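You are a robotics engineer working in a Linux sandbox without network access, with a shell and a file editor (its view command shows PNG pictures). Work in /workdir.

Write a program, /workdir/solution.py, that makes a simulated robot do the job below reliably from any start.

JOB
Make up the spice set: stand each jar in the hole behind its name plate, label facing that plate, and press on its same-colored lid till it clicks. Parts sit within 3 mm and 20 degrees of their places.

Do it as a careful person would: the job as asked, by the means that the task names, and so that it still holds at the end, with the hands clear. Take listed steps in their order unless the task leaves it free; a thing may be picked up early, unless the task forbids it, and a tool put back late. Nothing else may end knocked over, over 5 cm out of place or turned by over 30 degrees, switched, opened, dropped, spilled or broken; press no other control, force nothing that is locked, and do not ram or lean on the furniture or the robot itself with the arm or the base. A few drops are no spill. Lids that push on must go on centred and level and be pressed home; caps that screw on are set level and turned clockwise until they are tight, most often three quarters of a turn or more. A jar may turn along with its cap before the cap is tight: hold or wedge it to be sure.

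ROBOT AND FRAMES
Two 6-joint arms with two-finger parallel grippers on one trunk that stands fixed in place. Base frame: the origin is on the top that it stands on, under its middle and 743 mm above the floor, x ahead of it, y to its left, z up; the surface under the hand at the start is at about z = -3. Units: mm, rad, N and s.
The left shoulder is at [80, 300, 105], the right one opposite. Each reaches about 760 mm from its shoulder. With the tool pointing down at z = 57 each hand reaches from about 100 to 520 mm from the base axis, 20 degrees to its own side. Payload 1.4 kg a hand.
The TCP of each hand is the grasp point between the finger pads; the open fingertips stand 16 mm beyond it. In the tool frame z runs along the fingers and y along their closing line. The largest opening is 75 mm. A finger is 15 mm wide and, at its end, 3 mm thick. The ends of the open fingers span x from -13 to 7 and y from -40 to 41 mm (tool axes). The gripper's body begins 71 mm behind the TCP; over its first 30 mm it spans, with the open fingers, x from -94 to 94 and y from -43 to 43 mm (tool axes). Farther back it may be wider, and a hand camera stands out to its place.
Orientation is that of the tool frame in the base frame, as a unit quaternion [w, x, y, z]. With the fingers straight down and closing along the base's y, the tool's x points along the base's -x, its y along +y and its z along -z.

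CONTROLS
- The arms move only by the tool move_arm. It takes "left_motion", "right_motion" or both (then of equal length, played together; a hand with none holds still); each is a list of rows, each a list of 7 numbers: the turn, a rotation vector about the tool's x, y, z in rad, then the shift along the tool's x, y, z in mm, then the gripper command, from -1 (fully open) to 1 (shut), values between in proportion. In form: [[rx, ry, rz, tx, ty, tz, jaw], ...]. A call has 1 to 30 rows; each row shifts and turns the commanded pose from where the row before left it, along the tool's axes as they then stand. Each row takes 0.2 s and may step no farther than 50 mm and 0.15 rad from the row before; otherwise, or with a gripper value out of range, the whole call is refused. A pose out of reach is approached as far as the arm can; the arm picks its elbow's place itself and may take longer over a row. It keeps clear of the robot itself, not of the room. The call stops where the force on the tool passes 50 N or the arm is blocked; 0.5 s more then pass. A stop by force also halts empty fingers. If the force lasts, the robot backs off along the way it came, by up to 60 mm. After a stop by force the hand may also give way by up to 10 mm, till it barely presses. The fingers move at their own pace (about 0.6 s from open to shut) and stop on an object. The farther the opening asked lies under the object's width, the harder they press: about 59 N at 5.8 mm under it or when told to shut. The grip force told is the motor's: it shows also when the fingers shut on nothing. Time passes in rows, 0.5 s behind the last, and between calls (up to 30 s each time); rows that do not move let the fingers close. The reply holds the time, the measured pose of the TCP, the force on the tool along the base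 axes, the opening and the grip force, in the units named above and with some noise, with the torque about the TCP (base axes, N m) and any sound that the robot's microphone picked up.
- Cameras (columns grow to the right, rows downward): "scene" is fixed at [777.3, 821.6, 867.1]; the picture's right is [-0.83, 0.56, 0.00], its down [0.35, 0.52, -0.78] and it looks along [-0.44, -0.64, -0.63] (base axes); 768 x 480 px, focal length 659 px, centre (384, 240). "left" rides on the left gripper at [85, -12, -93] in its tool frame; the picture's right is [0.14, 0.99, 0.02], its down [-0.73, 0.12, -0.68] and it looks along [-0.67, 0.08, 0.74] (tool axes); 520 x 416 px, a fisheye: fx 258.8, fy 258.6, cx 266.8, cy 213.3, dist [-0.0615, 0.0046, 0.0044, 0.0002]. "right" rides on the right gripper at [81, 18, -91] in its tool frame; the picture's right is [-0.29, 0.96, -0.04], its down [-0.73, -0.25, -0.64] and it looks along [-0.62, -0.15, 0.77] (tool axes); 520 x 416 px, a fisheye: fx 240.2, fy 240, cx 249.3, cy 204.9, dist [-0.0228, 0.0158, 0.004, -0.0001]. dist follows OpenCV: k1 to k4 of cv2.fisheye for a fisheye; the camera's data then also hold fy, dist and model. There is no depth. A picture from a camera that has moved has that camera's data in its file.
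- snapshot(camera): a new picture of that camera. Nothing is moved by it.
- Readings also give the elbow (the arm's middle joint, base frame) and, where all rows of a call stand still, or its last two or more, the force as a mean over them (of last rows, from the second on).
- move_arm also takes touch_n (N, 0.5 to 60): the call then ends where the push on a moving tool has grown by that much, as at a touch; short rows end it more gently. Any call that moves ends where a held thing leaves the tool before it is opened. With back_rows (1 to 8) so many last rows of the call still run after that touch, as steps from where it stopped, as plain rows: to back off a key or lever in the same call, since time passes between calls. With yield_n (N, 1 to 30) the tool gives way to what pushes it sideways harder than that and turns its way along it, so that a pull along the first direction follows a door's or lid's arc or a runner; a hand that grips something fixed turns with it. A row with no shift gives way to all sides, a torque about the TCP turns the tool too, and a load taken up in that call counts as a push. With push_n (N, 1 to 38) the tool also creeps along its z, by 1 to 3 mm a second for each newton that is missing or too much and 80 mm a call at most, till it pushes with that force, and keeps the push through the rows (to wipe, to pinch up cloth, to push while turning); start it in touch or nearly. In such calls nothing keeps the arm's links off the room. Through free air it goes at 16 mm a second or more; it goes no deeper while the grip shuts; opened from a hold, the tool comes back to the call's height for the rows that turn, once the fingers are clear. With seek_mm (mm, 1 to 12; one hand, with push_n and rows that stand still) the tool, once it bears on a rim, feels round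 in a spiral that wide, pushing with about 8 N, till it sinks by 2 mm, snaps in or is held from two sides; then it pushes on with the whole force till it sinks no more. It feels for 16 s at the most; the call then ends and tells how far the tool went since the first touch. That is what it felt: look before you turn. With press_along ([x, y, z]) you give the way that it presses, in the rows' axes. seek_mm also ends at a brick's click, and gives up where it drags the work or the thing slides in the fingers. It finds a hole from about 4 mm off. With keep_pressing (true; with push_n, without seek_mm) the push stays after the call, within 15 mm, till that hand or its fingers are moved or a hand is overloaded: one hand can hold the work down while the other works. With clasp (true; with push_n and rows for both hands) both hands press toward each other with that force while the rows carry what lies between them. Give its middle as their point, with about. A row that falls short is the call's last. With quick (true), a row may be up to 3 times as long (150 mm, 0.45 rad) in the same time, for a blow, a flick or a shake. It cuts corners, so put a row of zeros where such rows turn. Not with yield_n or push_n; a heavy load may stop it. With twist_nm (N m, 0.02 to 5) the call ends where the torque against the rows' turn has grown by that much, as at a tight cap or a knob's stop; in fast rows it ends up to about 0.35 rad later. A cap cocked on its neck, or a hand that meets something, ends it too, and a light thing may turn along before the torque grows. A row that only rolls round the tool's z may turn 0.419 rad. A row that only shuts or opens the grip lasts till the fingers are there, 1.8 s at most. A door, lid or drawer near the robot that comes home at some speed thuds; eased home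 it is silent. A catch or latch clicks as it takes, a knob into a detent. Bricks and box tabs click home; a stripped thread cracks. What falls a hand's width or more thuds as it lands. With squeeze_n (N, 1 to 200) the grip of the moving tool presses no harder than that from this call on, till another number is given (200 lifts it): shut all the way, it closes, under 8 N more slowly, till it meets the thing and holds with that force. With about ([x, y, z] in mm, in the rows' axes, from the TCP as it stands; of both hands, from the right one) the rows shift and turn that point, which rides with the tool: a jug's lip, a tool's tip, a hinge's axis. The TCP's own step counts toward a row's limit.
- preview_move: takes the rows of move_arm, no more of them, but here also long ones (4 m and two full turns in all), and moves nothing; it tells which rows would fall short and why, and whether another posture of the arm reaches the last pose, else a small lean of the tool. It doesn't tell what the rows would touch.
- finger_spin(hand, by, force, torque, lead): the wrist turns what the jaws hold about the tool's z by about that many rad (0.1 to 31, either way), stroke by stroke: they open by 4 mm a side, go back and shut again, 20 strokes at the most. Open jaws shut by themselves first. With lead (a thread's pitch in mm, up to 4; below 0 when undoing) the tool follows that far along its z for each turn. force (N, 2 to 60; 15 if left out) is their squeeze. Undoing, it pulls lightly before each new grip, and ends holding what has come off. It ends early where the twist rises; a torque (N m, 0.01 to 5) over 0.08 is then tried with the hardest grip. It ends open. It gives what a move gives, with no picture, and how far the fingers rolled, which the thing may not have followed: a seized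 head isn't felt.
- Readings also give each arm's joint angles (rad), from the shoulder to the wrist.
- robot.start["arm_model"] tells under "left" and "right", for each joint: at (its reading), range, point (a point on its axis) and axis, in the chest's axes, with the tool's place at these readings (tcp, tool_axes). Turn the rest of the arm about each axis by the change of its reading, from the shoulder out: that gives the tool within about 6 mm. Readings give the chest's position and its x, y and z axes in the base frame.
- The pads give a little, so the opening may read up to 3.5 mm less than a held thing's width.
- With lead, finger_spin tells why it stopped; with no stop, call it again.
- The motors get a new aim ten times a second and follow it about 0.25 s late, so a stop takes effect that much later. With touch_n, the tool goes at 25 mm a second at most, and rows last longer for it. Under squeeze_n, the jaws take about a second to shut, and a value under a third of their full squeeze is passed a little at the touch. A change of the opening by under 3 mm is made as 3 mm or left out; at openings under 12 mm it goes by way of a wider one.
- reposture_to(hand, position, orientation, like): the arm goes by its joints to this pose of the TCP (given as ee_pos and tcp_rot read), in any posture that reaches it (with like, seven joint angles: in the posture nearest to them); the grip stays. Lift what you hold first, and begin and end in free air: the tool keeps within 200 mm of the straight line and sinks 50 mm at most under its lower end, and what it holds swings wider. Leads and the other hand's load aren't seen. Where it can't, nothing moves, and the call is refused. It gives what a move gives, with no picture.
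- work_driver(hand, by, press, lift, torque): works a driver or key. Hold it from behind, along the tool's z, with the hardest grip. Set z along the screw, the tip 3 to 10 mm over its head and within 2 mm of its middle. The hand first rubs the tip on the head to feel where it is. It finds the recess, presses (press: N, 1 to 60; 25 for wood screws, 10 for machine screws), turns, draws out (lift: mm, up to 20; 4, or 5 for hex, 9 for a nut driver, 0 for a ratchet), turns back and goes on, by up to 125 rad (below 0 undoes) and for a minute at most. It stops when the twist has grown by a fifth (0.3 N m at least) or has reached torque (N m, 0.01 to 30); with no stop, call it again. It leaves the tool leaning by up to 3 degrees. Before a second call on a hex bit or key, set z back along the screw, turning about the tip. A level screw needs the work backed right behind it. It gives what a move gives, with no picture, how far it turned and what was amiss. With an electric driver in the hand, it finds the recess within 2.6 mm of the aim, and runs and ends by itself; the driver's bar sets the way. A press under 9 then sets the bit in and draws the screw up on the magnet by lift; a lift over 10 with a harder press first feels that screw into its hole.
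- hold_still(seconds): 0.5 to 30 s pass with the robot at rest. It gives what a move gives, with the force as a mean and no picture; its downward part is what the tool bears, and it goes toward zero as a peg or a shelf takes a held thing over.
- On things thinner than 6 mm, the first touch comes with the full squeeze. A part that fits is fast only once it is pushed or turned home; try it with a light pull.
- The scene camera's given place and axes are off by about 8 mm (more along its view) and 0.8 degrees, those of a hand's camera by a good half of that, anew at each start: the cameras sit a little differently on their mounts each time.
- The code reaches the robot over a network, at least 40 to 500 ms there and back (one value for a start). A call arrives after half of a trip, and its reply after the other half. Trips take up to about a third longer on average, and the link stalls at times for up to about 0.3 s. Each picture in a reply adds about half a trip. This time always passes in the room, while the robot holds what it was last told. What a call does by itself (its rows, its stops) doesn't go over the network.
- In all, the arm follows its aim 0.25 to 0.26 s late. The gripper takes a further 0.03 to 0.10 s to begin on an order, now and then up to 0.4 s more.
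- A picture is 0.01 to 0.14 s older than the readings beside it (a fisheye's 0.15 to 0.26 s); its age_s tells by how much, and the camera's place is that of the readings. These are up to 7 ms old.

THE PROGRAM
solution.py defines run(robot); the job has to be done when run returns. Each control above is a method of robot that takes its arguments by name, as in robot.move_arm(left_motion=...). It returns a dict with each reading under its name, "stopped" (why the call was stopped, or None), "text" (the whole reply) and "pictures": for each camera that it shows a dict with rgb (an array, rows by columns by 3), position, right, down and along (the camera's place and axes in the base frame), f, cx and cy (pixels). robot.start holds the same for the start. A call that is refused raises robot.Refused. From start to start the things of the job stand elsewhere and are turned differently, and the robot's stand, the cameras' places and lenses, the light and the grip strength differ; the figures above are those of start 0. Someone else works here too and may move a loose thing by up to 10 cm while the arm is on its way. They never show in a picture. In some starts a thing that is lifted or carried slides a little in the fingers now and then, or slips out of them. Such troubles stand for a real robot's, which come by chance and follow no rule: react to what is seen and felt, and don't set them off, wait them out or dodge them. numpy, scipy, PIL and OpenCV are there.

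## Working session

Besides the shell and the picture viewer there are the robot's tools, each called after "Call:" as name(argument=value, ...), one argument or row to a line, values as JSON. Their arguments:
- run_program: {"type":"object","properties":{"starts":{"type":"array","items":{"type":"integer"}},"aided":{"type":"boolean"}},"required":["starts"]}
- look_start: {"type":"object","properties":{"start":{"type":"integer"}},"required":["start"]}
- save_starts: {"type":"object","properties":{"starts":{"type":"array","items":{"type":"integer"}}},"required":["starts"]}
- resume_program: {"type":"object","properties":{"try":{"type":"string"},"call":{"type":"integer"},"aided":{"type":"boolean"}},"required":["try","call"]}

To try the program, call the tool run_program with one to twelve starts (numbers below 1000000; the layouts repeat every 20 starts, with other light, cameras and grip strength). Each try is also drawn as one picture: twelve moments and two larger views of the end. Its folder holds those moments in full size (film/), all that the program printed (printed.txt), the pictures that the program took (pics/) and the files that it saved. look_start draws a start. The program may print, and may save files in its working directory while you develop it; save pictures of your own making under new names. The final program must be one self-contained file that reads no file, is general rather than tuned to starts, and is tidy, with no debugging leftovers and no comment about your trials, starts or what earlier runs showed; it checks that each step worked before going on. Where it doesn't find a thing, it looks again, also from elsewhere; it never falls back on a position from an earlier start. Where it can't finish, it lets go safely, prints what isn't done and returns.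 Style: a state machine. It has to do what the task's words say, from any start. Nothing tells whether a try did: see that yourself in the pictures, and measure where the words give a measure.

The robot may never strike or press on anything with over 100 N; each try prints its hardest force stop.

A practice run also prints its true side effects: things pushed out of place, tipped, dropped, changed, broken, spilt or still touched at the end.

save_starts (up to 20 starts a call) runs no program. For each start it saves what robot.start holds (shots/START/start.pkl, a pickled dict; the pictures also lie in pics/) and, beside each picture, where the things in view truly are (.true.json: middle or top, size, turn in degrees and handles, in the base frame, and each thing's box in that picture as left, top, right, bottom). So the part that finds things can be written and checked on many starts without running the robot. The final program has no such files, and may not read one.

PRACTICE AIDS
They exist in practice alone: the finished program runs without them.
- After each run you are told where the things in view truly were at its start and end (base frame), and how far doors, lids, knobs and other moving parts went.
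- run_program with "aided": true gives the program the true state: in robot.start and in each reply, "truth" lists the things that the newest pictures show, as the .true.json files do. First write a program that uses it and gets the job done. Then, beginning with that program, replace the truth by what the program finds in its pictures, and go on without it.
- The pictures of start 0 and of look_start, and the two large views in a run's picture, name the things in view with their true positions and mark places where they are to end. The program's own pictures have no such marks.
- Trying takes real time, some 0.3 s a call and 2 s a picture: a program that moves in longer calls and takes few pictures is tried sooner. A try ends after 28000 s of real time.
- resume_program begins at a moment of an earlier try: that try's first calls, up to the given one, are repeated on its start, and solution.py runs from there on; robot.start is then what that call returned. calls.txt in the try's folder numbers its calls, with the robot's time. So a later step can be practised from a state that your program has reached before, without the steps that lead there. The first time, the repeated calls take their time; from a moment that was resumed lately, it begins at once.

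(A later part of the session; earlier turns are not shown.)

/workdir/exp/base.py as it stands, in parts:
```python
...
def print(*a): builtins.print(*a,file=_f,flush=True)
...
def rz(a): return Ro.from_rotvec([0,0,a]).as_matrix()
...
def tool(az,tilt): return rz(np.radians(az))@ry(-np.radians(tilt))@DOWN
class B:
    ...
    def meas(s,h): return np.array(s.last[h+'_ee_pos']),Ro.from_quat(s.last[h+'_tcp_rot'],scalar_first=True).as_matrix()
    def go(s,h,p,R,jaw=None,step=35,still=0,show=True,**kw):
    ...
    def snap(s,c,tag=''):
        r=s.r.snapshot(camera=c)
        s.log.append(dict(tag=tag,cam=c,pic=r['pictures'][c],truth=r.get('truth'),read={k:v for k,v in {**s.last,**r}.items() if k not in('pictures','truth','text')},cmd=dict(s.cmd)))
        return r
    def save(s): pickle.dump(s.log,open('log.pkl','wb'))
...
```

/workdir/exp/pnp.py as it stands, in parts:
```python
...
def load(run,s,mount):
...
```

```bash
cd /workdir && cat src/04_vision.py src/05_estimator.py; cat exp/base.py
```

```text
# --------------------------------------------------------------------------------------------
# Pictures, and fitting a part to one
# --------------------------------------------------------------------------------------------

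COLOURS = ("green", "red", "yellow", "blue", "pink", "black")
# In the plane of log(red / green) and log(green / blue): hue and its half width in degrees, and
# the saturations between which a pixel comes to count as that paint.
PAINTS = {"green": (132, 32, 0.18, 0.42), "red": (6, 28, 0.62, 0.90), "yellow": (80, 22, 0.48, 0.85),
          "blue": (-132, 32, 0.20, 0.48), "pink": (-24, 24, 0.14, 0.32), "wood": (35, 26, 0.15, 0.35)}
EDGE_SIGMA = 0.7


class Picture:
    """One camera picture. Points are given in the camera's frame."""

    def __init__(self, data):
        self.rgb = cv2.GaussianBlur(np.asarray(data["rgb"], np.float32), (0, 0), 0.6)
        axes = np.column_stack([data["right"], data["down"], data["along"]])
        self.stated = pose(data["position"], Rotation.from_matrix(axes).as_matrix())
        self.focal = np.array([data["f"], data.get("fy", data["f"])])
        self.centre = np.array([data["cx"], data["cy"]])
        self.fisheye = np.r_[data["dist"][::-1], 1] if data.get("model") == "fisheye" else None
        self.clear = np.zeros(self.rgb.shape[:2], np.uint8)
        self.clear[4:-4, 4:-4] = 1
        if self.fisheye is not None:
            rows, columns = np.indices(self.clear.shape)
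            self.clear[np.hypot(columns - self.centre[0], rows - self.centre[1]) > self.focal[0]] = 0
        self.balance = np.ones(3, np.float32)
        self.brightness = 150.0

    def pixels(self, points):
        if self.fisheye is None:
            return points[..., :2] / np.maximum(points[..., 2:], 1) * self.focal + self.centre
        aside = np.maximum(length(points[..., :2]), 1e-9)
        angle = np.arctan2(aside, points[..., 2])
        spread = angle * np.polyval(self.fisheye, np.minimum(angle, 1.4) ** 2)
        return points[..., :2] * (spread / aside)[..., None] * self.focal + self.centre

    def sample(self, pixels):
        pixels = pixels.astype(np.float32)
        return cv2.remap(self.rgb, pixels[..., 0], pixels[..., 1], cv2.INTER_LINEAR)

    @staticmethod
    def lookup(layer, pixels):
        index = np.clip(pixels + 0.5, 0, [layer.shape[1] - 1, layer.shape[0] - 1]).astype(int)
        return layer[index[..., 1], index[..., 0]]

    def shows(self, points):
        return self.lookup(self.clear, self.pixels(points)) > 0

    def cover(self, layer, points, margin):
        """Blanks the hull of these points in a layer."""
        hull = cv2.convexHull(np.clip(self.pixels(points), -2000, 2000).round().astype(np.int32))
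        cv2.fillConvexPoly(layer, hull, 0)
        cv2.polylines(layer, [hull], True, 0, 2 * margin + 1)

    def tones(self, rgb):
        """Log colours, white-balanced, with the bright parts of the table at about zero."""
        return np.log(rgb / self.balance / self.brightness + 0.05)

    def likeness(self, paint, rgb):
        """From 0 to 1: how well these pixels pass for a paint."""
        tones = self.tones(rgb)
        if paint == "white":
            return ramp(tones.min(-1), -2.2, 0.5) * 4
        if paint == "dark":
            return ramp(tones.max(-1), 0.0, -2.0) * 2.5
        first, second = tones[..., 0] - tones[..., 1], tones[..., 1] - tones[..., 2]
        saturation = np.hypot(first, second)
        if paint == "black":
            return ramp(tones.max(-1), -0.6, -1.1) * ramp(saturation, 0.36, 0.18)
        hue, width, low, high = PAINTS[paint]
        off = abs(wrapped(np.arctan2(second, first) - hue * DEG)) / DEG
        result = ramp(off, width + 10, width - 4) * ramp(saturation, low, high)
        if paint == "pink":
            return result * ramp(saturation, 1.0, 0.75)
        return result * ramp(tones.min(-1), -0.35, -0.7) if paint == "wood" else result


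@dataclass
class Sighting:
    """A part's pose in the camera's frame and its size, with what the picture tells of them.

    A change d of pose (in the part's axes) and size costs |residual + slope d|^2.
    """
    relative: np.ndarray
    scale: float
    slope: np.ndarray
    residual: np.ndarray
    matched: float
    shown: float


def project_edges(picture, edges, relative, scale):
    """The pixels of an outline and its unit normals in the picture, pointing off the paint."""
    points = apply(relative, edges[:, 0] * scale)
    pixels = picture.pixels(points)
    along, outwards = (picture.pixels(points + 0.1 * turn(relative, edges[:, k])) - pixels for k in (1, 2))
    normals = unit(along[..., ::-1] * [1, -1])
    return pixels, normals * np.where(dot(normals, outwards) < 0, -1, 1)[..., None]


def find_edges(picture, paint, pixels, normals, reach):
    """The nearby pixels, along the normals, where the paint ends, and whether it does."""
    offsets = np.arange(-int(2 * reach) - 5, int(2 * reach) + 6) / 2
    profiles = picture.sample(pixels[:, None] + normals[:, None] * offsets[:, None])
    likeness = picture.likeness("dark" if paint == "black" else paint, profiles)
    contrast = length(profiles[:, 6:-2] - profiles[:, 2:-6]) / picture.brightness
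    fading = np.clip(likeness[:, 1:-9] - likeness[:, 9:-1], 0, 1)
    before, middle, after = contrast[:, :-2], contrast[:, 1:-1], contrast[:, 2:]
    offsets = offsets[5:-5]
    valid = (middle >= before) & (middle >= after) & (middle > 0.06) & (fading > 0.2)
    merit = valid * np.minimum(middle, 0.4) * fading * np.exp(-0.5 * (offsets / reach) ** 2)
    best = np.arange(len(pixels)), merit.argmax(1)
    curve = np.minimum(before[best] - 2 * middle[best] + after[best], -1e-6)
    found = offsets[best[1]] + np.clip(0.25 * (before[best] - after[best]) / curve, -0.5, 0.5)
    return pixels + normals * found[:, None], valid[best]


def fit_outline(picture, shape, paint, relative, scale, spread, visible, reaches=(4, 2.5, 1.5)):
    """Moves a shape onto its edges in a picture; spread is the covariance of pose and size."""
    change, stiffness = np.zeros(7), np.linalg.inv(spread)
    for reach in reaches:
        current, size = relative @ step(change), scale + change[6]
        edges = shape.outline(origin(inverse(current)) / size)
        shown = visible(apply(current, edges[:, 0] * size))
        if shown.sum() < 10:
            return None
        edges = edges[shown]
        pixels, normals = project_edges(picture, edges, current, size)
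        targets, valid = find_edges(picture, paint, pixels, normals, reach)
        for _ in range(4):
            current, size = relative @ step(change), scale + change[6]
            points = edges[:, 0] * size
            misses = dot(picture.pixels(apply(current, points)) - targets, normals)
            nudged = picture.pixels(apply(current, points + 0.01 * np.eye(3)[:, None]))
            pull = (dot(nudged - targets, normals) - misses).T / 0.01
            weights = valid / np.sqrt(1 + (3 * misses / reach) ** 2) / EDGE_SIGMA
            slope = np.column_stack([pull, np.cross(points, pull), dot(pull, edges[:, 0])]) * weights[:, None]
            change = change - np.linalg.solve(slope.T @ slope + stiffness,
                                              slope.T @ (misses * weights) + stiffness @ change)
    basis, slope = np.linalg.qr(slope)
    return Sighting(current, size, slope, basis.T @ (misses * weights),
                    np.mean(valid & (abs(misses) < 1.3)), shown.mean())


def paint_scores(picture, shape, layer, relatives, scale):
    """For each pose, how well a layer of paint likeness fills the shape and ends at its outline."""
    def mean_over(points, normals, weighting, unseen):
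        placed = apply(relatives, points * scale)
        weights = weighting(-dot(unit(placed), turn(relatives, normals)))
        pixels = picture.pixels(placed)
        seen = weights * picture.lookup(picture.clear, pixels)
        doubt = 0.25 * (weights - seen).sum(-1) + 1e-6
        return (dot(seen, picture.lookup(layer, pixels)) + unseen * doubt) / (seen.sum(-1) + doubt)

    def facing(cosine):
        return np.maximum(cosine - 0.15, 0)

    spill = mean_over(*shape.halo, lambda cosine: 1.0 * (abs(cosine) < 0.22), 0.5)
    if shape.unpainted is not None:
        spill = np.maximum(spill, mean_over(*shape.unpainted, facing, 0.5))
    return mean_over(*shape.painted, facing, 0.0) - spill


def locate_rack(picture, camera, scale):
    """The likeliest world pose of the rack: a wooden top with two rows of pale plates."""
    cell = 4.0
    places = grid(np.arange(-40, 720, cell), np.arange(-460, 460, cell), [RACK_HEIGHT * scale])[:, :, 0]
    pixels = picture.pixels(apply(inverse(camera), places))
    wood = (picture.likeness("wood", picture.sample(pixels)) - 0.4) * picture.lookup(picture.clear, pixels)
    patch = grid(*[np.arange(-42, 43) * cell / scale] * 2, [0])[:, :, 0]
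    best_score, best = -np.inf, None
    for yaw in np.arange(0, 360, 5) * DEG:
        local = (patch @ about(UP, yaw))[..., :2]
        inside, near = ((abs(local) < RACK_HALF + margin).all(-1) for margin in (0, 16))
        plates = (abs(local[:, :, None] - PLATES[:, :2]) < PLATE_HALF).all(-1).any(-1)
        template = (1.6 * inside - 0.6 * near - 4.0 * plates).astype(np.float32)
        scores = cv2.filter2D(wood.astype(np.float32), -1, template, borderType=cv2.BORDER_CONSTANT)
        index = np.unravel_index(scores.argmax(), scores.shape)
        if scores[index] > best_score:
            best_score, best = scores[index], pose(places[index] * [1, 1, 0], about(UP, yaw))
    return best


def sight_fingers(picture, mount, spread):
    """Fits the open fingers in a hand camera's picture; spread is the covariance of its mount."""
    edges = Fingers.outline(None)
    mounts = mount @ pose(grid(np.arange(-12, 13), np.arange(-12, 13), [-9, 0, 9]).reshape(-1, 3))
    pixels, normals = project_edges(picture, edges, inverse(mounts), 1.0)
    inner, outer = (picture.tones(picture.sample(pixels + offset * normals)).max(-1) for offset in (-2, 2))
    best = mounts[np.clip(outer - inner, -0.2, 0.7).sum(1).argmax()]
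    covariance = np.eye(7) * 1e-10
    covariance[:6, :6] = adjoint(best) @ spread @ adjoint(best).T
    return fit_outline(picture, Fingers, "dark", inverse(best), 1.0, covariance,
                       lambda points: np.ones(len(points), bool), (5, 3, 2, 1.5))


# --------------------------------------------------------------------------------------------
# One least-squares estimate of the parts' places and of the errors of arms and cameras
# --------------------------------------------------------------------------------------------

MOUNT_SIGMA = np.r_[3.0, 3.0, 6.0, np.full(3, 0.4 * DEG)]
SCENE_SIGMA = np.r_[8.0, 8.0, 16.0, np.full(3, 0.8 * DEG)]
VIEW_SIGMA = np.r_[JOINT_PLAY, np.full(3, 0.2), np.full(3, 0.04 * DEG)]


class View:
    """A picture with the unknowns that its camera's pose depends on."""

    def __init__(self, picture, unknowns, placing):
        self.picture, self.unknowns, self.placing = picture, unknowns, placing
        self.sightings = []
        self.steady = self.camera = self.slopes = None

    def linearise(self, values):
        """Finds the camera's pose without play, and how unknowns and play move it."""
        count = len(self.unknowns)
        point = np.r_[values[self.unknowns], np.zeros(len(VIEW_SIGMA))]
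        trials = point + np.vstack([np.zeros(len(point)), 1e-4 * np.eye(len(point))])
        poses = self.placing(trials[:, :count], trials[:, count:count + 6]) @ step(trials[:, count + 6:])
        slopes = difference(poses[0], poses[1:]).T / 1e-4
        self.steady, self.slopes = poses[0], (slopes[:, :count], slopes[:, count:] * VIEW_SIGMA)


class Estimator:
    """The latest views are solved afresh each time; older ones are folded into the prior."""
    WINDOW = 10

    def __init__(self):
        self.values, self.moment = np.zeros(0), np.zeros(0)
        self.information, self.covariance = np.zeros((0, 0)), np.zeros((0, 0))
        self.views = []
        self.stand, self.size = self.add([5.0, 1.0], [6.0, 0.06])

    @property
    def scale(self):
        return self.values[self.size]

    def add(self, mean, sigma):
        """Adds unknowns and returns their indices."""
        mean, variance = np.asarray(mean, float), np.square(sigma)
        indices = len(self.values) + np.arange(len(mean))
        self.values, self.moment = np.r_[self.values, mean], np.r_[self.moment, mean / variance]
        self.information, self.covariance = (np.pad(matrix, (0, len(mean)))
                                             for matrix in (self.information, self.covariance))
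        self.information[indices, indices], self.covariance[indices, indices] = 1 / variance, variance
        return indices

    def constrain(self, indices, slope, residual):
        """Adds the cost |residual + slope (unknowns - their present values)|^2 for good."""
        self.information[np.ix_(indices, indices)] += slope.T @ slope
        self.moment[indices] += slope.T @ (slope @ self.values[indices] - residual)

    def pose_of(self, stay):
        anchor, indices = stay
        return anchor @ step(self.values[indices])

    def predict(self, view, stay):
        """A part's pose in a view's camera frame, and how unknowns and play change pose and size."""
        relative = inverse(view.steady) @ self.pose_of(stay)
        carry = np.vstack([-adjoint(inverse(relative)), np.zeros(6)])
        indices = np.r_[view.unknowns, stay[1], self.size]
        return relative, indices, np.hstack([carry @ view.slopes[0], np.eye(7)]), carry @ view.slopes[1]

    def spread(self, view, place, stay=None):
        """The covariance of pose and size with which a part at this place appears in a view."""
        carry = np.vstack([-adjoint(inverse(place) @ view.steady), np.zeros(6)])
        indices = np.r_[view.unknowns, stay[1] if stay else [], self.size].astype(int)
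        slope = np.hstack([carry @ view.slopes[0], np.eye(7)[:, 0 if stay else 6:]])
        play = carry @ view.slopes[1]
        return slope @ self.covariance[np.ix_(indices, indices)] @ slope.T + play @ play.T

    def misfit(self, view, stay, sighting):
        relative = inverse(view.steady) @ self.pose_of(stay)
        change = np.r_[difference(sighting.relative, relative), self.scale - sighting.scale]
        return sighting.residual + sighting.slope @ change

    def surprise(self, view, stay, sighting):
        """The chi-square of a sighting against what is known."""
        misfit = self.misfit(view, stay, sighting)
        spread = sighting.slope @ self.spread(view, self.pose_of(stay), stay) @ sighting.slope.T
        return misfit @ np.linalg.solve(np.eye(7) + spread, misfit)

    def equations(self, view):
        """A view's cost with the joints' play eliminated; also places its camera."""
        view.linearise(self.values)
        slopes, plays = np.zeros((len(view.sightings), 7, len(self.values))), []
        for rows, (stay, _) in zip(slopes, view.sightings):
            _, indices, rows[:, indices], play = self.predict(view, stay)
            plays.append(play)
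        slope, play = np.concatenate(slopes), np.concatenate(plays)
        misfit = np.concatenate([self.misfit(view, *entry) for entry in view.sightings])
        root = np.linalg.inv(np.linalg.cholesky(np.eye(len(misfit)) + play @ play.T))
        view.camera = view.steady @ step(-view.slopes[1] @ play.T @ root.T @ root @ misfit)
        indices = np.flatnonzero(slope.any(0))
        return indices, root @ slope[:, indices], root @ misfit

    def solve(self):
        information, moment = self.information.copy(), self.moment.copy()
        for view in self.views:
            indices, slope, residual = self.equations(view)
            information[np.ix_(indices, indices)] += slope.T @ slope
            moment[indices] += slope.T @ (slope @ self.values[indices] - residual)
        self.covariance = np.linalg.inv(information)
        self.values = self.covariance @ moment

    def absorb(self, view):
        if not view.sightings:
            return
        if view not in self.views:
            self.views.append(view)
        if len(self.views) > self.WINDOW:
            self.constrain(*self.equations(self.views.pop(0)))
        self.solve()
        self.equations(view)


import numpy as np, pickle, time, builtins
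_f=open("out.txt","w")
def print(*a): builtins.print(*a,file=_f,flush=True)
from scipy.spatial.transform import Rotation as Ro
np.set_printoptions(precision=2,suppress=True,linewidth=200)
DOWN=np.diag([-1.,1,-1])
def rz(a): return Ro.from_rotvec([0,0,a]).as_matrix()
def ry(a): return Ro.from_rotvec([0,a,0]).as_matrix()
def tool(az,tilt): return rz(np.radians(az))@ry(-np.radians(tilt))@DOWN
class B:
    def __init__(s,robot):
        s.r=robot; s.last=robot.start; s.cmd={h:s.meas(h) for h in('left','right')}; s.jaw={'left':-1,'right':-1}; s.log=[]
    def meas(s,h): return np.array(s.last[h+'_ee_pos']),Ro.from_quat(s.last[h+'_tcp_rot'],scalar_first=True).as_matrix()
    def go(s,h,p,R,jaw=None,step=35,still=0,show=True,**kw):
        p=np.array(p,float);p0,R0=s.cmd[h]
        if jaw is not None: s.jaw[h]=jaw
        w=Ro.from_matrix(R0.T@R).as_rotvec()
        n=int(max(1,np.ceil(np.linalg.norm(p-p0)/step),np.ceil(np.linalg.norm(w)/.13)))
        rows=[]
        for i in range(n):
            Ri=R0@Ro.from_rotvec(w*i/n).as_matrix()
            rows.append([*map(float,w/n),*map(float,Ri.T@(p-p0)/n),s.jaw[h]])
        rows+=[[0,0,0,0,0,0,s.jaw[h]]]*still
        for k in range(0,len(rows),30):
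            s.last=s.r.move_arm(**{h+'_motion':rows[k:k+30]},**kw)
        s.cmd[h]=(p,R)
        pm,Rm=s.meas(h)
        if show: print(h,'t%.1f'%s.last['time'],'to',p,'err',pm-p,np.degrees(Ro.from_matrix(Rm@R.T).as_rotvec()),'F',s.last[h+'_ft_force'],'w',s.last[h+'_width'],s.last['stopped'],list(s.last['pictures']))
        return s.last
    def snap(s,c,tag=''):
        r=s.r.snapshot(camera=c)
        s.log.append(dict(tag=tag,cam=c,pic=r['pictures'][c],truth=r.get('truth'),read={k:v for k,v in {**s.last,**r}.items() if k not in('pictures','truth','text')},cmd=dict(s.cmd)))
        return r
    def save(s): pickle.dump(s.log,open('log.pkl','wb'))
SIDE={'left':1,'right':-1}
LO=np.array([-2.58,-1.536,0.24,-1.536,-1.536,-2.06]);HI=np.array([2.58,2.06,3.05,1.536,1.536,2.06])
def ik(h,p,R):
    x,y,z=R.T
    w=np.array(p)-44*x-166.3*z-[60,300*SIDE[h],105]
    a=np.arctan2(w[1],w[0]);u=np.array([np.cos(a),np.sin(a),0]);n=np.array([-u[1],u[0],0])
    e3=np.arctan2(z[2],z@u);b=np.arcsin(z@n)
    r=np.hypot(w[0],w[1])-20-74*np.cos(e3);hh=w[2]-74*np.sin(e3)
    d=np.hypot(r,hh);c=(d*d-264.05**2-252.25**2)/(2*264.05*252.25)
    if c>1: return None
    bend=np.arccos(c);e1=np.arctan2(hh,r)+np.arctan2(252.25*np.sin(bend),264.05+252.25*c);e2=e1-bend
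    x5=np.sin(e3)*u-np.cos(e3)*np.array([0,0,1.])
    roll=np.arctan2(-y@x5,x@x5)
    return np.array([a,np.pi/2-e1,bend+.24,e2-.24-e3,b,roll])
def ok(h,p,R,m=.08):
    q=ik(h,p,R); return q is not None and (q>LO+m).all() and (q<HI-m).all() and q[2]>.55
def qread(h,q): s=SIDE[h]; return np.array([-s*q[0],q[1],q[3],q[4],s*(q[5]-np.pi/2),-s*q[6]])
def pathok(h,a,b):
    w=Ro.from_matrix(a[1].T@b[1]).as_rotvec()
    return all(ok(h,a[0]+t*(np.array(b[0])-a[0]),a[1]@Ro.from_rotvec(w*t).as_matrix()) for t in np.linspace(.1,1,10))
```

View /workdir/start0/pics/000_scene.png

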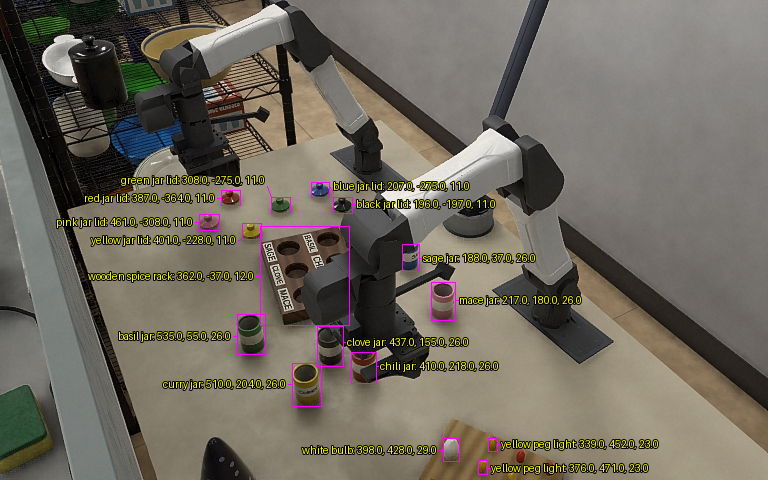

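```bash
cd /workdir && cat exp/e3.py exp/e5.py tmp/truth.py tmp/mont.py; python3 -c "
import json,glob
for f in sorted(glob.glob('shots/0/pics/*scene*.true.json')):
    print(json.dumps(json.load(open(f)))[:2500])
"; rm -f tmp/pnp.pkl tmp/pnp2.pkl; df -h . | tail -1
```

```text
def run(robot):
    b=B(robot)
    T={t['name']:t for t in robot.start['truth']}
    def tr(r,n): print([ (t['centre'],t['yaw'],t['tilt']) for t in r['truth'] if t['name']==n])
    for h,n,zs in(('right','yellow jar lid',-2),('left','mace jar',-12)):
        c=np.array([*T[n]['centre'][:2],T[n]['foot_top_z'][1]])
        az=10 if h=='right' else -37
        b.go(h,c+[0,0,80],tool(az,0));b.snap(h,'over')
        if h=='right':
            b.go(h,c+[-20,0,50],tool(-60,45));b.snap(h,'low')
            b.go(h,c+[-20,0,25],tool(-60,50));b.snap(h,'low')
            b.go(h,c+[0,0,60],tool(-60,0))
        b.go(h,c+[0,0,60],tool(az,0))
        b.go(h,c+[0,0,30],tool(az,0));b.snap(h,'over')
        b.go(h,c+[0,0,zs+6],tool(az,0),step=10);b.snap(h,'at')
        r=b.go(h,c+[0,0,zs+6],tool(az,0),jaw=1,still=3);print(r['text'][-300:],r[h+'_gripper_force']);tr(b.snap(h,'shut'),n)
        b.go(h,c+[0,0,100],tool(az,0),step=20);tr(b.snap(h,'up'),n)
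    b.go('right',[330,-100,150],tool(40,0))
    b.go('left',[330,0,230],tool(-80,80)); b.snap('left','show');b.snap('right','show')
    b.go('right',[330,-100,160],tool(80,50)); b.snap('left','show');b.snap('right','show')
    b.save()
def run(robot):
    b=B(robot)
    for h in SIDE:
        s=SIDE[h]; b.snap(h)
        for x,y,z,az,t in [(290,300,150,25,8),(290,270,200,-20,16),(270,270,140,-80,6),(350,130,135,-135,0),(370,90,175,-35,14),(330,110,135,55,0),(380,280,135,85,0),(380,290,135,-100,0)]:
            p=np.array([x,y*s,z]);R=tool(az*s,t)
            print(pathok(h,b.cmd[h],(p,R)))
            p0,R0=b.cmd[h];a0=np.degrees(np.arctan2(-R0[0,1],R0[1,1]))
            if abs(a0-az*s)>120: b.go(h,(p+p0)/2,tool((a0+az*s)/2,5))
            b.go(h,p,R,still=1); b.snap(h)
        b.go(h,[260,320*s,150],tool(5*s,12))
    b.snap('scene')
    b.save()
import json
def truth(s):
    T={}
    for c in ('scene','left','right'):
        for t in json.load(open(f'/workdir/shots/{s}/pics/000_{c}.true.json'))['things']:
            T[t['name']]=t
    return T
if __name__=='__main__':
  for s in range(20):
    T=truth(s)
    r=T['wooden spice rack']
    j=[t for n,t in T.items() if n.endswith(' jar')]; l=[t for n,t in T.items() if n.endswith('jar lid')]
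    print(s,'rack',r['centre'],r['size'],r['yaw'],r['foot_top_z'],'jar',j[0]['size'],'lid',l[0]['size'])
    print('   ',' '.join(f"{t['name'][:5]}({t['centre'][0]:.0f},{t['centre'][1]:.0f})" for t in j+l))
import sys
from PIL import Image,ImageDraw
out=sys.argv[1];n=int(sys.argv[2]);fs=sys.argv[3:]
ims=[Image.open(f).convert('RGB') for f in fs];w=max(i.width for i in ims);h=max(i.height for i in ims)
M=Image.new('RGB',(w*n,h*((len(ims)+n-1)//n)))
for i,im in enumerate(ims):
    ImageDraw.Draw(im).text((2,2),fs[i].split('/')[-1],fill=(255,255,0)); M.paste(im,((i%n)*w,(i//n)*h))
M.save(out)
{"time_s": 0.0, "things": [{"name": "wooden spice rack", "centre": [362.0, -37.0, 12.0], "size": [211.0, 163.0, 30.0], "yaw": 75.0, "tilt": 0, "foot_top_z": [-3.0, 27.0], "box": [260, 226, 349, 325]}, {"name": "basil jar", "centre": [535.0, 55.0, 26.0], "size": [41.0, 41.0, 57.0], "yaw": -65.0, "tilt": 0, "foot_top_z": [-3.0, 55.0], "box": [237, 314, 265, 354]}, {"name": "chili jar", "centre": [410.0, 218.0, 26.0], "size": [41.0, 41.0, 57.0], "yaw": 179.0, "tilt": 0, "foot_top_z": [-3.0, 55.0], "box": [351, 352, 376, 383]}, {"name": "curry jar", "centre": [510.0, 204.0, 26.0], "size": [41.0, 41.0, 57.0], "yaw": 160.0, "tilt": 0, "foot_top_z": [-3.0, 55.0], "box": [292, 363, 321, 406]}, {"name": "sage jar", "centre": [188.0, 37.0, 26.0], "size": [41.0, 41.0, 57.0], "yaw": -150.0, "tilt": 0, "foot_top_z": [-3.0, 55.0], "box": [402, 244, 419, 271]}, {"name": "clove jar", "centre": [437.0, 155.0, 26.0], "size": [41.0, 41.0, 57.0], "yaw": 35.0, "tilt": 0, "foot_top_z": [-3.0, 55.0], "box": [317, 326, 343, 366]}, {"name": "mace jar", "centre": [217.0, 180.0, 26.0], "size": [41.0, 41.0, 57.0], "yaw": -109.0, "tilt": 0, "foot_top_z": [-3.0, 55.0], "box": [431, 282, 455, 320]}, {"name": "green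 jar lid", "centre": [308.0, -275.0, 11.0], "size": [41.0, 41.0, 28.0], "yaw": 55.0, "tilt": 0, "foot_top_z": [-3.0, 25.0], "box": [271, 197, 290, 213]}, {"name": "red jar lid", "centre": [387.0, -364.0, 11.0], "size": [41.0, 41.0, 28.0], "yaw": 113.0, "tilt": 0, "foot_top_z": [-3.0, 25.0], "box": [221, 190, 240, 205]}, {"name": "yellow jar lid", "centre": [401.0, -228.0, 11.0], "size": [41.0, 41.0, 28.0], "yaw": 93.0, "tilt": 0, "foot_top_z": [-3.0, 25.0], "box": [242, 223, 261, 239]}, {"name": "blue jar lid", "centre": [207.0, -275.0, 11.0], "size": [41.0, 41.0, 28.0], "yaw": 18.0, "tilt": 0, "foot_top_z": [-3.0, 25.0], "box": [311, 182, 329, 197]}, {"name": "black jar lid", "centre": [196.0, -197.0, 11.0], "size": [41.0, 41.0, 28.0], "yaw": 68.0, "tilt": 0, "foot_top_z": [-3.0, 25.0], "box": [333, 197, 352, 213]}, {"name": "pink jar lid", "centre": [461.0, -308.0, 11.0], "size": [41.0, 41.0, 28.0], "yaw": 90.0, "tilt": 0, "foot_top_z": [-3.0, 25.0], "box": [199, 214, 219, 230]}, {"name": "white bulb", "centre": [398.0, 428.0, 29.0], "size": [22.0, 22.0, 51.0], "yaw": 27.0, "tilt": 0, "foot_top_z": [3.0, 54.0], "box": [443, 438, 459, 461]}, {"name": "yellow peg light", "centre": [339.0, 452.0, 23.0], "size": [12.0, 12.0, 34.0], "yaw": 27.0, "tilt": 0, "foot_top_z": [6.0, 40.
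/dev/vda        252G  1.8G   80G   3% /
```

```bash
cd /workdir && cat > exp/e6.py <<'EOF'

def run(robot):
    b=B(robot)
    T={t['name']:t for t in robot.start['truth']}
    rack=T['wooden spice rack']; sc=rack['size'][0]/228
    def hole(x,y): return np.array(rack['centre'])*[1,1,0]+rz(np.radians(rack['yaw']))@[x*sc,y*sc,rack['foot_top_z'][1]]
    def tr(h,n,tag=''):
        r=b.snap(h,tag); t=[t for t in r['truth'] if t['name']==n]
        if not t: r=b.snap('scene',tag); t=[t for t in r['truth'] if t['name']==n]
        t=t[0]; print('   truth',n,t['centre'],t['yaw'],t['tilt'],t['foot_top_z']); return t
    def txt(r): print('   TEXT',[l for l in r['text'].split('\n') if not l.startswith(('left_','right_','chest','time'))])
    for n,ln,H,off in(('mace jar','yellow jar lid',hole(76,55),0),('chili jar','green jar lid',hole(0,55),3)):
        h='left'; c=np.array([*T[n]['centre'][:2],T[n]['foot_top_z'][1]]); R=tool(-37,0)
        b.go(h,c+[0,0,70],R,jaw=-1); b.go(h,c+[0,0,-6],R,step=15); tr(h,n,'at')
        txt(b.go(h,c+[0,0,-6],R,jaw=1,still=3)); tr(h,n,'shut')
        b.go(h,c+[0,0,75],R,step=20)
        p=H+[0,0,105]; b.go(h,p,R)
        p=H+[0,0,65]; b.go(h,p,R)
        for i in range(3):
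            t=tr(h,n,'hover'); p=p+(H+[off,0,0]-t['centre'])*[1,1,0]+[0,0,H[2]+5-t['foot_top_z'][0]]; b.go(h,p,R)
        for i in range(8):
            p=p-[0,0,5]; txt(b.go(h,p,R,still=2)); tr(h,n,'down')
        txt(b.go(h,p,R,jaw=-1,still=3)); tr(h,n,'open')
        b.go(h,H+[0,0,105],R); t=tr(h,n,'after'); b.go(h,[300,300,140],R)
        J=np.array([*t['centre'][:2],t['foot_top_z'][1]])
        h='right'; n=ln; c=np.array([*T[n]['centre'][:2],T[n]['foot_top_z'][1]]); R=tool(30,0)
        b.go(h,c+[0,0,70],R,jaw=-1); b.go(h,c+[0,0,4],R,step=15); tr(h,n,'at')
        txt(b.go(h,c+[0,0,4],R,jaw=1,still=3)); tr(h,n,'shut')
        b.go(h,c+[0,0,100],R,step=20)
        p=J+[0,0,55]; b.go(h,p,R)
        for i in range(3):
            t=tr(h,n,'hover'); p=p+(J+[off,0,0]-t['centre'])*[1,1,0]+[0,0,J[2]+5-t['foot_top_z'][0]]; b.go(h,p,R)
        for i in range(5):
            p=p-[0,0,3]; txt(b.go(h,p,R,still=2)); tr(h,n,'down')
        for f in (10,20,30,38):
            txt(b.go(h,p,R,still=6,push_n=f)); tr(h,n,'push')
        b.snap('scene','push')
        txt(b.go(h,p,R,jaw=-1,still=3)); tr(h,n,'open')
        b.cmd[h]=b.meas(h)
        b.go(h,J+[0,0,70],R); t=tr(h,n,'after'); b.go(h,[300,-300,140],R)
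    b.snap('scene')
    b.save()
EOF
cat exp/base.py exp/e6.py > solution.py
```

```text
(no output)
```

Call:
run_program(
  starts=[0],
  aided=true,
)

```text
start 0: the program ran to its end; ended at 135 s after 145 calls; force stops 1, the hardest at 50 N; side effects: tr red tipped; tr red tipped; tr red tipped; tr yellow tipped; tr yellow was pushed out of place; tr block was pushed out of place; picture: runs/007_start0/film.png
truly, at the start (base frame, mm): wooden spice rack middle [362.0, -37.0, 12.0], turned 75.0 degrees; basil jar middle [535.0, 55.0, 26.0], turned -65.0 degrees; chili jar middle [410.0, 218.0, 26.0], turned 179.0 degrees; curry jar middle [510.0, 204.0, 26.0], turned 160.0 degrees; sage jar middle [188.0, 37.0, 26.0], turned -150.0 degrees; clove jar middle [437.0, 155.0, 26.0], turned 35.0 degrees; mace jar middle [217.0, 180.0, 26.0], turned -109.0 degrees; green jar lid middle [308.0, -275.0, 11.0], turned 55.0 degrees; red jar lid middle [387.0, -364.0, 11.0], turned 113.0 degrees; yellow jar lid middle [401.0, -228.0, 11.0], turned 93.0 degrees; blue jar lid middle [207.0, -275.0, 11.0], turned 18.0 degrees; black jar lid middle [196.0, -197.0, 11.0], turned 68.0 degrees; pink jar lid middle [461.0, -308.0, 11.0], turned 90.0 degrees; white bulb middle [398.0, 428.0, 29.0], turned 27.0 degrees; yellow peg light middle [339.0, 452.0, 23.0], turned 27.0 degrees; yellow peg light middle [376.0, 471.0, 23.0], turned 27.0 degrees
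truly, at the end (base frame, mm): wooden spice rack middle [359.0, -53.0, 12.0], turned 94.0 degrees; basil jar middle [535.0, 55.0, 26.0], turned -65.0 degrees; chili jar middle [491.0, 316.0, 26.0], turned 168.0 degrees; curry jar middle [510.0, 204.0, 26.0], turned 160.0 degrees; sage jar middle [188.0, 37.0, 26.0], turned -150.0 degrees; clove jar middle [437.0, 155.0, 26.0], turned 35.0 degrees; mace jar middle [165.0, 199.0, 26.0], turned -109.0 degrees; green jar lid middle [308.0, -275.0, 11.0], turned 55.0 degrees; red jar lid middle [387.0, -364.0, 11.0], turned 113.0 degrees; yellow jar lid middle [267.0, 100.0, 11.0], turned 98.0 degrees; blue jar lid middle [207.0, -275.0, 11.0], turned 18.0 degrees; black jar lid middle [196.0, -197.0, 11.0], turned 68.0 degrees; pink jar lid middle [461.0, -308.0, 11.0], turned 90.0 degrees; gold star middle [426.0, 669.0, 34.0], turned -118.0 degrees; white bulb middle [412.0, 584.0, 29.0], turned 65.0 degrees; red peg light middle [377.0, 635.0, 21.0], turned -97.0 degrees
```

```bash
cd /workdir && cut -c1-200 runs/007_start0/out.txt | head -40
```

```text
left t2.0 to [217. 180. 125.] err [ 2.2  0.2 -0.7] [-0.22  0.07  0.17] F [0.1, -0.4, 0.5] w 74.9 None []
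left t3.9 to [217. 180.  49.] err [-0.2  0.9  0.5] [-0.18  0.18  0.06] F [0.4, 0.4, 0.7] w 74.9 None []
   truth mace jar [165.0, 199.0, 26.0] -109.0 0 [-3.0, 55.0]
left t6.1 to [217. 180.  49.] err [-0.3  1.4 -0.1] [0.   0.   0.02] F [-0.1, -0.3, 1.3] w 0.0 None []
   TEXT ["left joints allow a turn about the tool's z of: [2.269, -2.094]"]
   truth mace jar [165.0, 199.0, 26.0] -109.0 0 [-3.0, 55.0]
left t8.0 to [217. 180. 130.] err [-0.7  1.4 -2.8] [0.22 0.29 0.06] F [-1.0, 0.5, -2.5] w 0.0 None []
left t9.8 to [331.04  44.11 132.  ] err [-0.84  1.39 -0.1 ] [-0.29 -0.14  0.02] F [-4.3, 4.9, -4.0] w 0.0 None []
left t10.9 to [331.04  44.11  92.  ] err [-0.64  0.79 -2.6 ] [0.15 0.43 0.02] F [3.2, -2.6, 1.6] w 0.0 None []
   truth mace jar [165.0, 199.0, 26.0] -109.0 0 [-3.0, 55.0]
left t12.2 to [ 497.08 -110.78  127.  ] err [-134.68  125.48  -28.4 ] [-0.33 -0.25  0.02] F [-2.2, 1.9, -0.8] w 0.0 None []
   truth mace jar [165.0, 199.0, 26.0] -109.0 0 [-3.0, 55.0]
left t13.3 to [ 663.12 -265.67  162.  ] err [-299.52  279.67  -63.7 ] [-0.47 -0.33  0.06] F [-1.5, 1.0, -0.1] w 0.0 None []
   truth mace jar [165.0, 199.0, 26.0] -109.0 0 [-3.0, 55.0]
left t14.4 to [ 829.16 -420.56  197.  ] err [-464.66  433.46  -99.2 ] [-0.51 -0.43  0.02] F [-0.8, 0.2, 0.3] w 0.0 None []
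left t15.6 to [ 829.16 -420.56  192.  ] err [-463.36  432.66  -98.  ] [-0.62 -0.4   0.17] F [-0.4, 0.9, -0.2] w 0.0 None []
   TEXT ["left joints allow a turn about the tool's z of: [2.269, -1.92]"]
   truth mace jar [165.0, 199.0, 26.0] -109.0 0 [-3.0, 55.0]
left t17.1 to [ 829.16 -420.56  187.  ] err [-463.56  433.26 -100.4 ] [-0.14 -0.07  0.17] F [-0.4, -0.3, 0.2] w 0.0 None []
   TEXT ["left joints allow a turn about the tool's z of: [2.094, -1.92]"]
   truth mace jar [165.0, 199.0, 26.0] -109.0 0 [-3.0, 55.0]
left t18.5 to [ 829.16 -420.56  182.  ] err [-463.66  433.06 -101.9 ] [-0.11  0.04  0.06] F [0.4, -0.8, 0.5] w 0.0 None []
   TEXT ["left joints allow a turn about the tool's z of: [2.094, -1.92]"]
   truth mace jar [165.0, 199.0, 26.0] -109.0 0 [-3.0, 55.0]
left t20.0 to [ 829.16 -420.56  177.  ] err [-463.56  432.96 -101.7 ] [0.04 0.11 0.06] F [1.2, -1.4, 0.2] w 0.0 None []
   TEXT ["left joints allow a turn about the tool's z of: [2.094, -1.92]"]
   truth mace jar [165.0, 199.0, 26.0] -109.0 0 [-3.0, 55.0]
left t21.4 to [ 829.16 -420.56  172.  ] err [-463.96  433.76 -103.6 ] [0.11 0.33 0.06] F [1.0, -1.2, 0.0] w 0.0 None []
   TEXT ["left joints allow a turn about the tool's z of: [2.094, -1.92]"]
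   truth mace jar [165.0, 199.0, 26.0] -109.0 0 [-3.0, 55.0]
left t22.9 to [ 829.16 -420.56  167.  ] err [-463.66  433.96 -103.5 ] [0.07 0.22 0.06] F [1.8, -1.7, 0.8] w 0.0 None []
   TEXT ["left joints allow a turn about the tool's z of: [2.094, -1.92]"]
   truth mace jar [165.0, 199.0, 26.0] -109.0 0 [-3.0, 55.0]
left t24.5 to [ 829.16 -420.56  162.  ] err [-463.46  433.76 -103.4 ] [0.07 0.22 0.06] F [0.7, -2.1, 0.0] w 0.0 None []
   TEXT ["left joints allow a turn about the tool's z of: [2.094, -1.92]"]
   truth mace jar [165.0, 199.0, 26.0] -109.0 0 [-3.0, 55.0]
left t25.9 to [ 829.16 -420.56  157.  ] err [-463.66  433.66 -103.4 ] [-0.07  0.14  0.06] F [1.0, -1.3, 0.6] w 0.0 None []
   TEXT ["left joints allow a turn about the tool's z of: [2.094, -1.92]"]
   truth mace jar [165.0, 199.0, 26.0] -109.0 0 [-3.0, 55.0]
left t28.0 to [ 829.16 -420.56  157.  ] err [-464.16  433.36 -103.6 ] [-0.29 -0.14  0.02] F [0.4, -0.5, 0.1] w 74.9 None []
```

View /workdir/runs/007_start0/film.png

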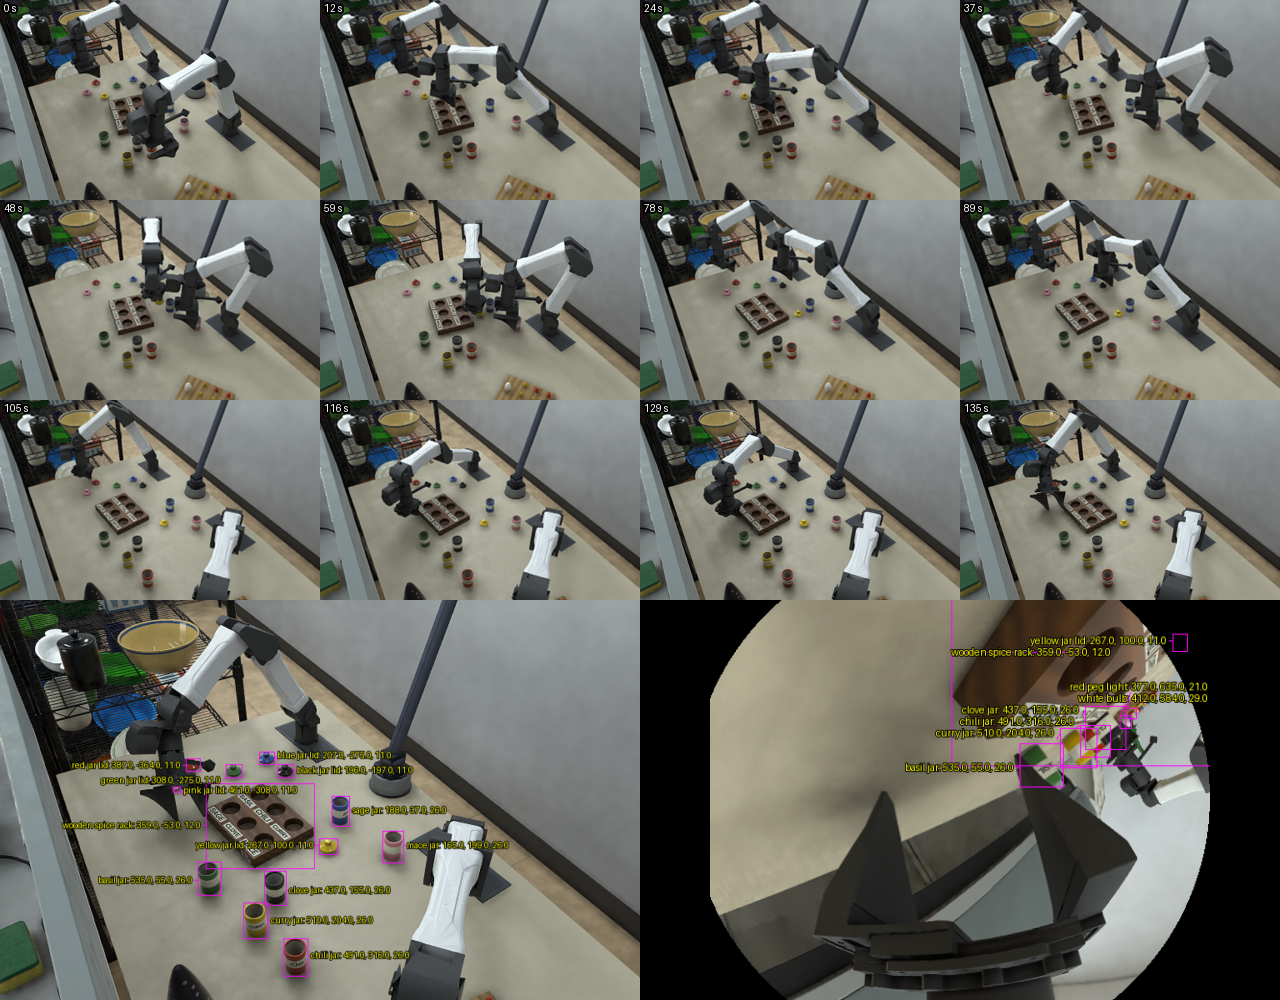

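```bash
cd /workdir && python3 - <<'EOF'
s=open('exp/e6.py').read()
s=s.replace("""        b.go(h,c+[0,0,70],R,jaw=-1); b.go(h,c+[0,0,-6],R,step=15); tr(h,n,'at')""","""        b.go(h,c+[0,0,70],R,jaw=-1); c[:2]=tr(h,n,'over')['centre'][:2]; b.go(h,c+[0,0,40],R); c[:2]=tr(h,n,'over')['centre'][:2]; b.go(h,c+[0,0,40],R); b.go(h,c+[0,0,-6],R,step=15); tr(h,n,'at')""")
s=s.replace("""        b.go(h,c+[0,0,70],R,jaw=-1); b.go(h,c+[0,0,4],R,step=15); tr(h,n,'at')""","""        b.go(h,c+[0,0,70],R,jaw=-1); c[:2]=tr(h,n,'over')['centre'][:2]; b.go(h,c+[0,0,40],R); c[:2]=tr(h,n,'over')['centre'][:2]; b.go(h,c+[0,0,40],R); b.go(h,c+[0,0,4],R,step=15); tr(h,n,'at')""")
s=s.replace("p=p+(H+[off,0,0]-t['centre'])*[1,1,0]","assert np.linalg.norm((H-t['centre'])[:2])<30; p=p+(H+[off,0,0]-t['centre'])*[1,1,0]")
s=s.replace("p=p+(J+[off,0,0]-t['centre'])*[1,1,0]","assert np.linalg.norm((J-t['centre'])[:2])<30; p=p+(J+[off,0,0]-t['centre'])*[1,1,0]")
s=s.replace("'left_','right_'","'left','right'")
open('exp/e6.py','w').write(s)
EOF
cat exp/base.py exp/e6.py > solution.py
```

```text
(no output)
```

Call:
run_program(
  starts=[0],
  aided=true,
)

```text
start 0: the program crashed; ended at 44 s after 51 calls; force stops 0; side effects: sp curry lid is still touched; picture: runs/008_start0/film.png
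truly, at the start (base frame, mm): wooden spice rack middle [362.0, -37.0, 12.0], turned 75.0 degrees; basil jar middle [535.0, 55.0, 26.0], turned -65.0 degrees; chili jar middle [410.0, 218.0, 26.0], turned 179.0 degrees; curry jar middle [510.0, 204.0, 26.0], turned 160.0 degrees; sage jar middle [188.0, 37.0, 26.0], turned -150.0 degrees; clove jar middle [437.0, 155.0, 26.0], turned 35.0 degrees; mace jar middle [217.0, 180.0, 26.0], turned -109.0 degrees; green jar lid middle [308.0, -275.0, 11.0], turned 55.0 degrees; red jar lid middle [387.0, -364.0, 11.0], turned 113.0 degrees; yellow jar lid middle [401.0, -228.0, 11.0], turned 93.0 degrees; blue jar lid middle [207.0, -275.0, 11.0], turned 18.0 degrees; black jar lid middle [196.0, -197.0, 11.0], turned 68.0 degrees; pink jar lid middle [461.0, -308.0, 11.0], turned 90.0 degrees; white bulb middle [398.0, 428.0, 29.0], turned 27.0 degrees; yellow peg light middle [339.0, 452.0, 23.0], turned 27.0 degrees; yellow peg light middle [376.0, 471.0, 23.0], turned 27.0 degrees
truly, at the end (base frame, mm): wooden spice rack middle [362.0, -37.0, 12.0], turned 75.0 degrees; basil jar middle [535.0, 55.0, 26.0], turned -65.0 degrees; chili jar middle [410.0, 218.0, 26.0], turned 179.0 degrees; curry jar middle [510.0, 204.0, 26.0], turned 160.0 degrees; sage jar middle [188.0, 37.0, 26.0], turned -150.0 degrees; clove jar middle [437.0, 155.0, 26.0], turned 35.0 degrees; mace jar middle [331.0, 45.0, 39.0], turned -110.0 degrees; green jar lid middle [308.0, -275.0, 11.0], turned 55.0 degrees; red jar lid middle [387.0, -364.0, 11.0], turned 113.0 degrees; yellow jar lid middle [356.0, -46.0, 103.0], turned 93.0 degrees; blue jar lid middle [207.0, -275.0, 11.0], turned 18.0 degrees; black jar lid middle [196.0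, -197.0, 11.0], turned 68.0 degrees; pink jar lid middle [461.0, -308.0, 11.0], turned 90.0 degrees; white bulb middle [398.0, 428.0, 29.0], turned 27.0 degrees; yellow peg light middle [339.0, 452.0, 23.0], turned 27.0 degrees; yellow peg light middle [376.0, 471.0, 23.0], turned 27.0 degrees
Traceback (most recent call last):
  File "solution.py", line 86, in run
    t=tr(h,n,'hover'); assert np.linalg.norm((J-t['centre'])[:2])<30; p=p+(J+[off,0,0]-t['centre'])*[1,1,0]+[0,0,J[2]+5-t['foot_top_z'][0]]; b.go(h,p,R)
                              ^^^^^^^^^^^^^^^^^^^^^^^^^^^^^^^^^^^^^^
AssertionError
```

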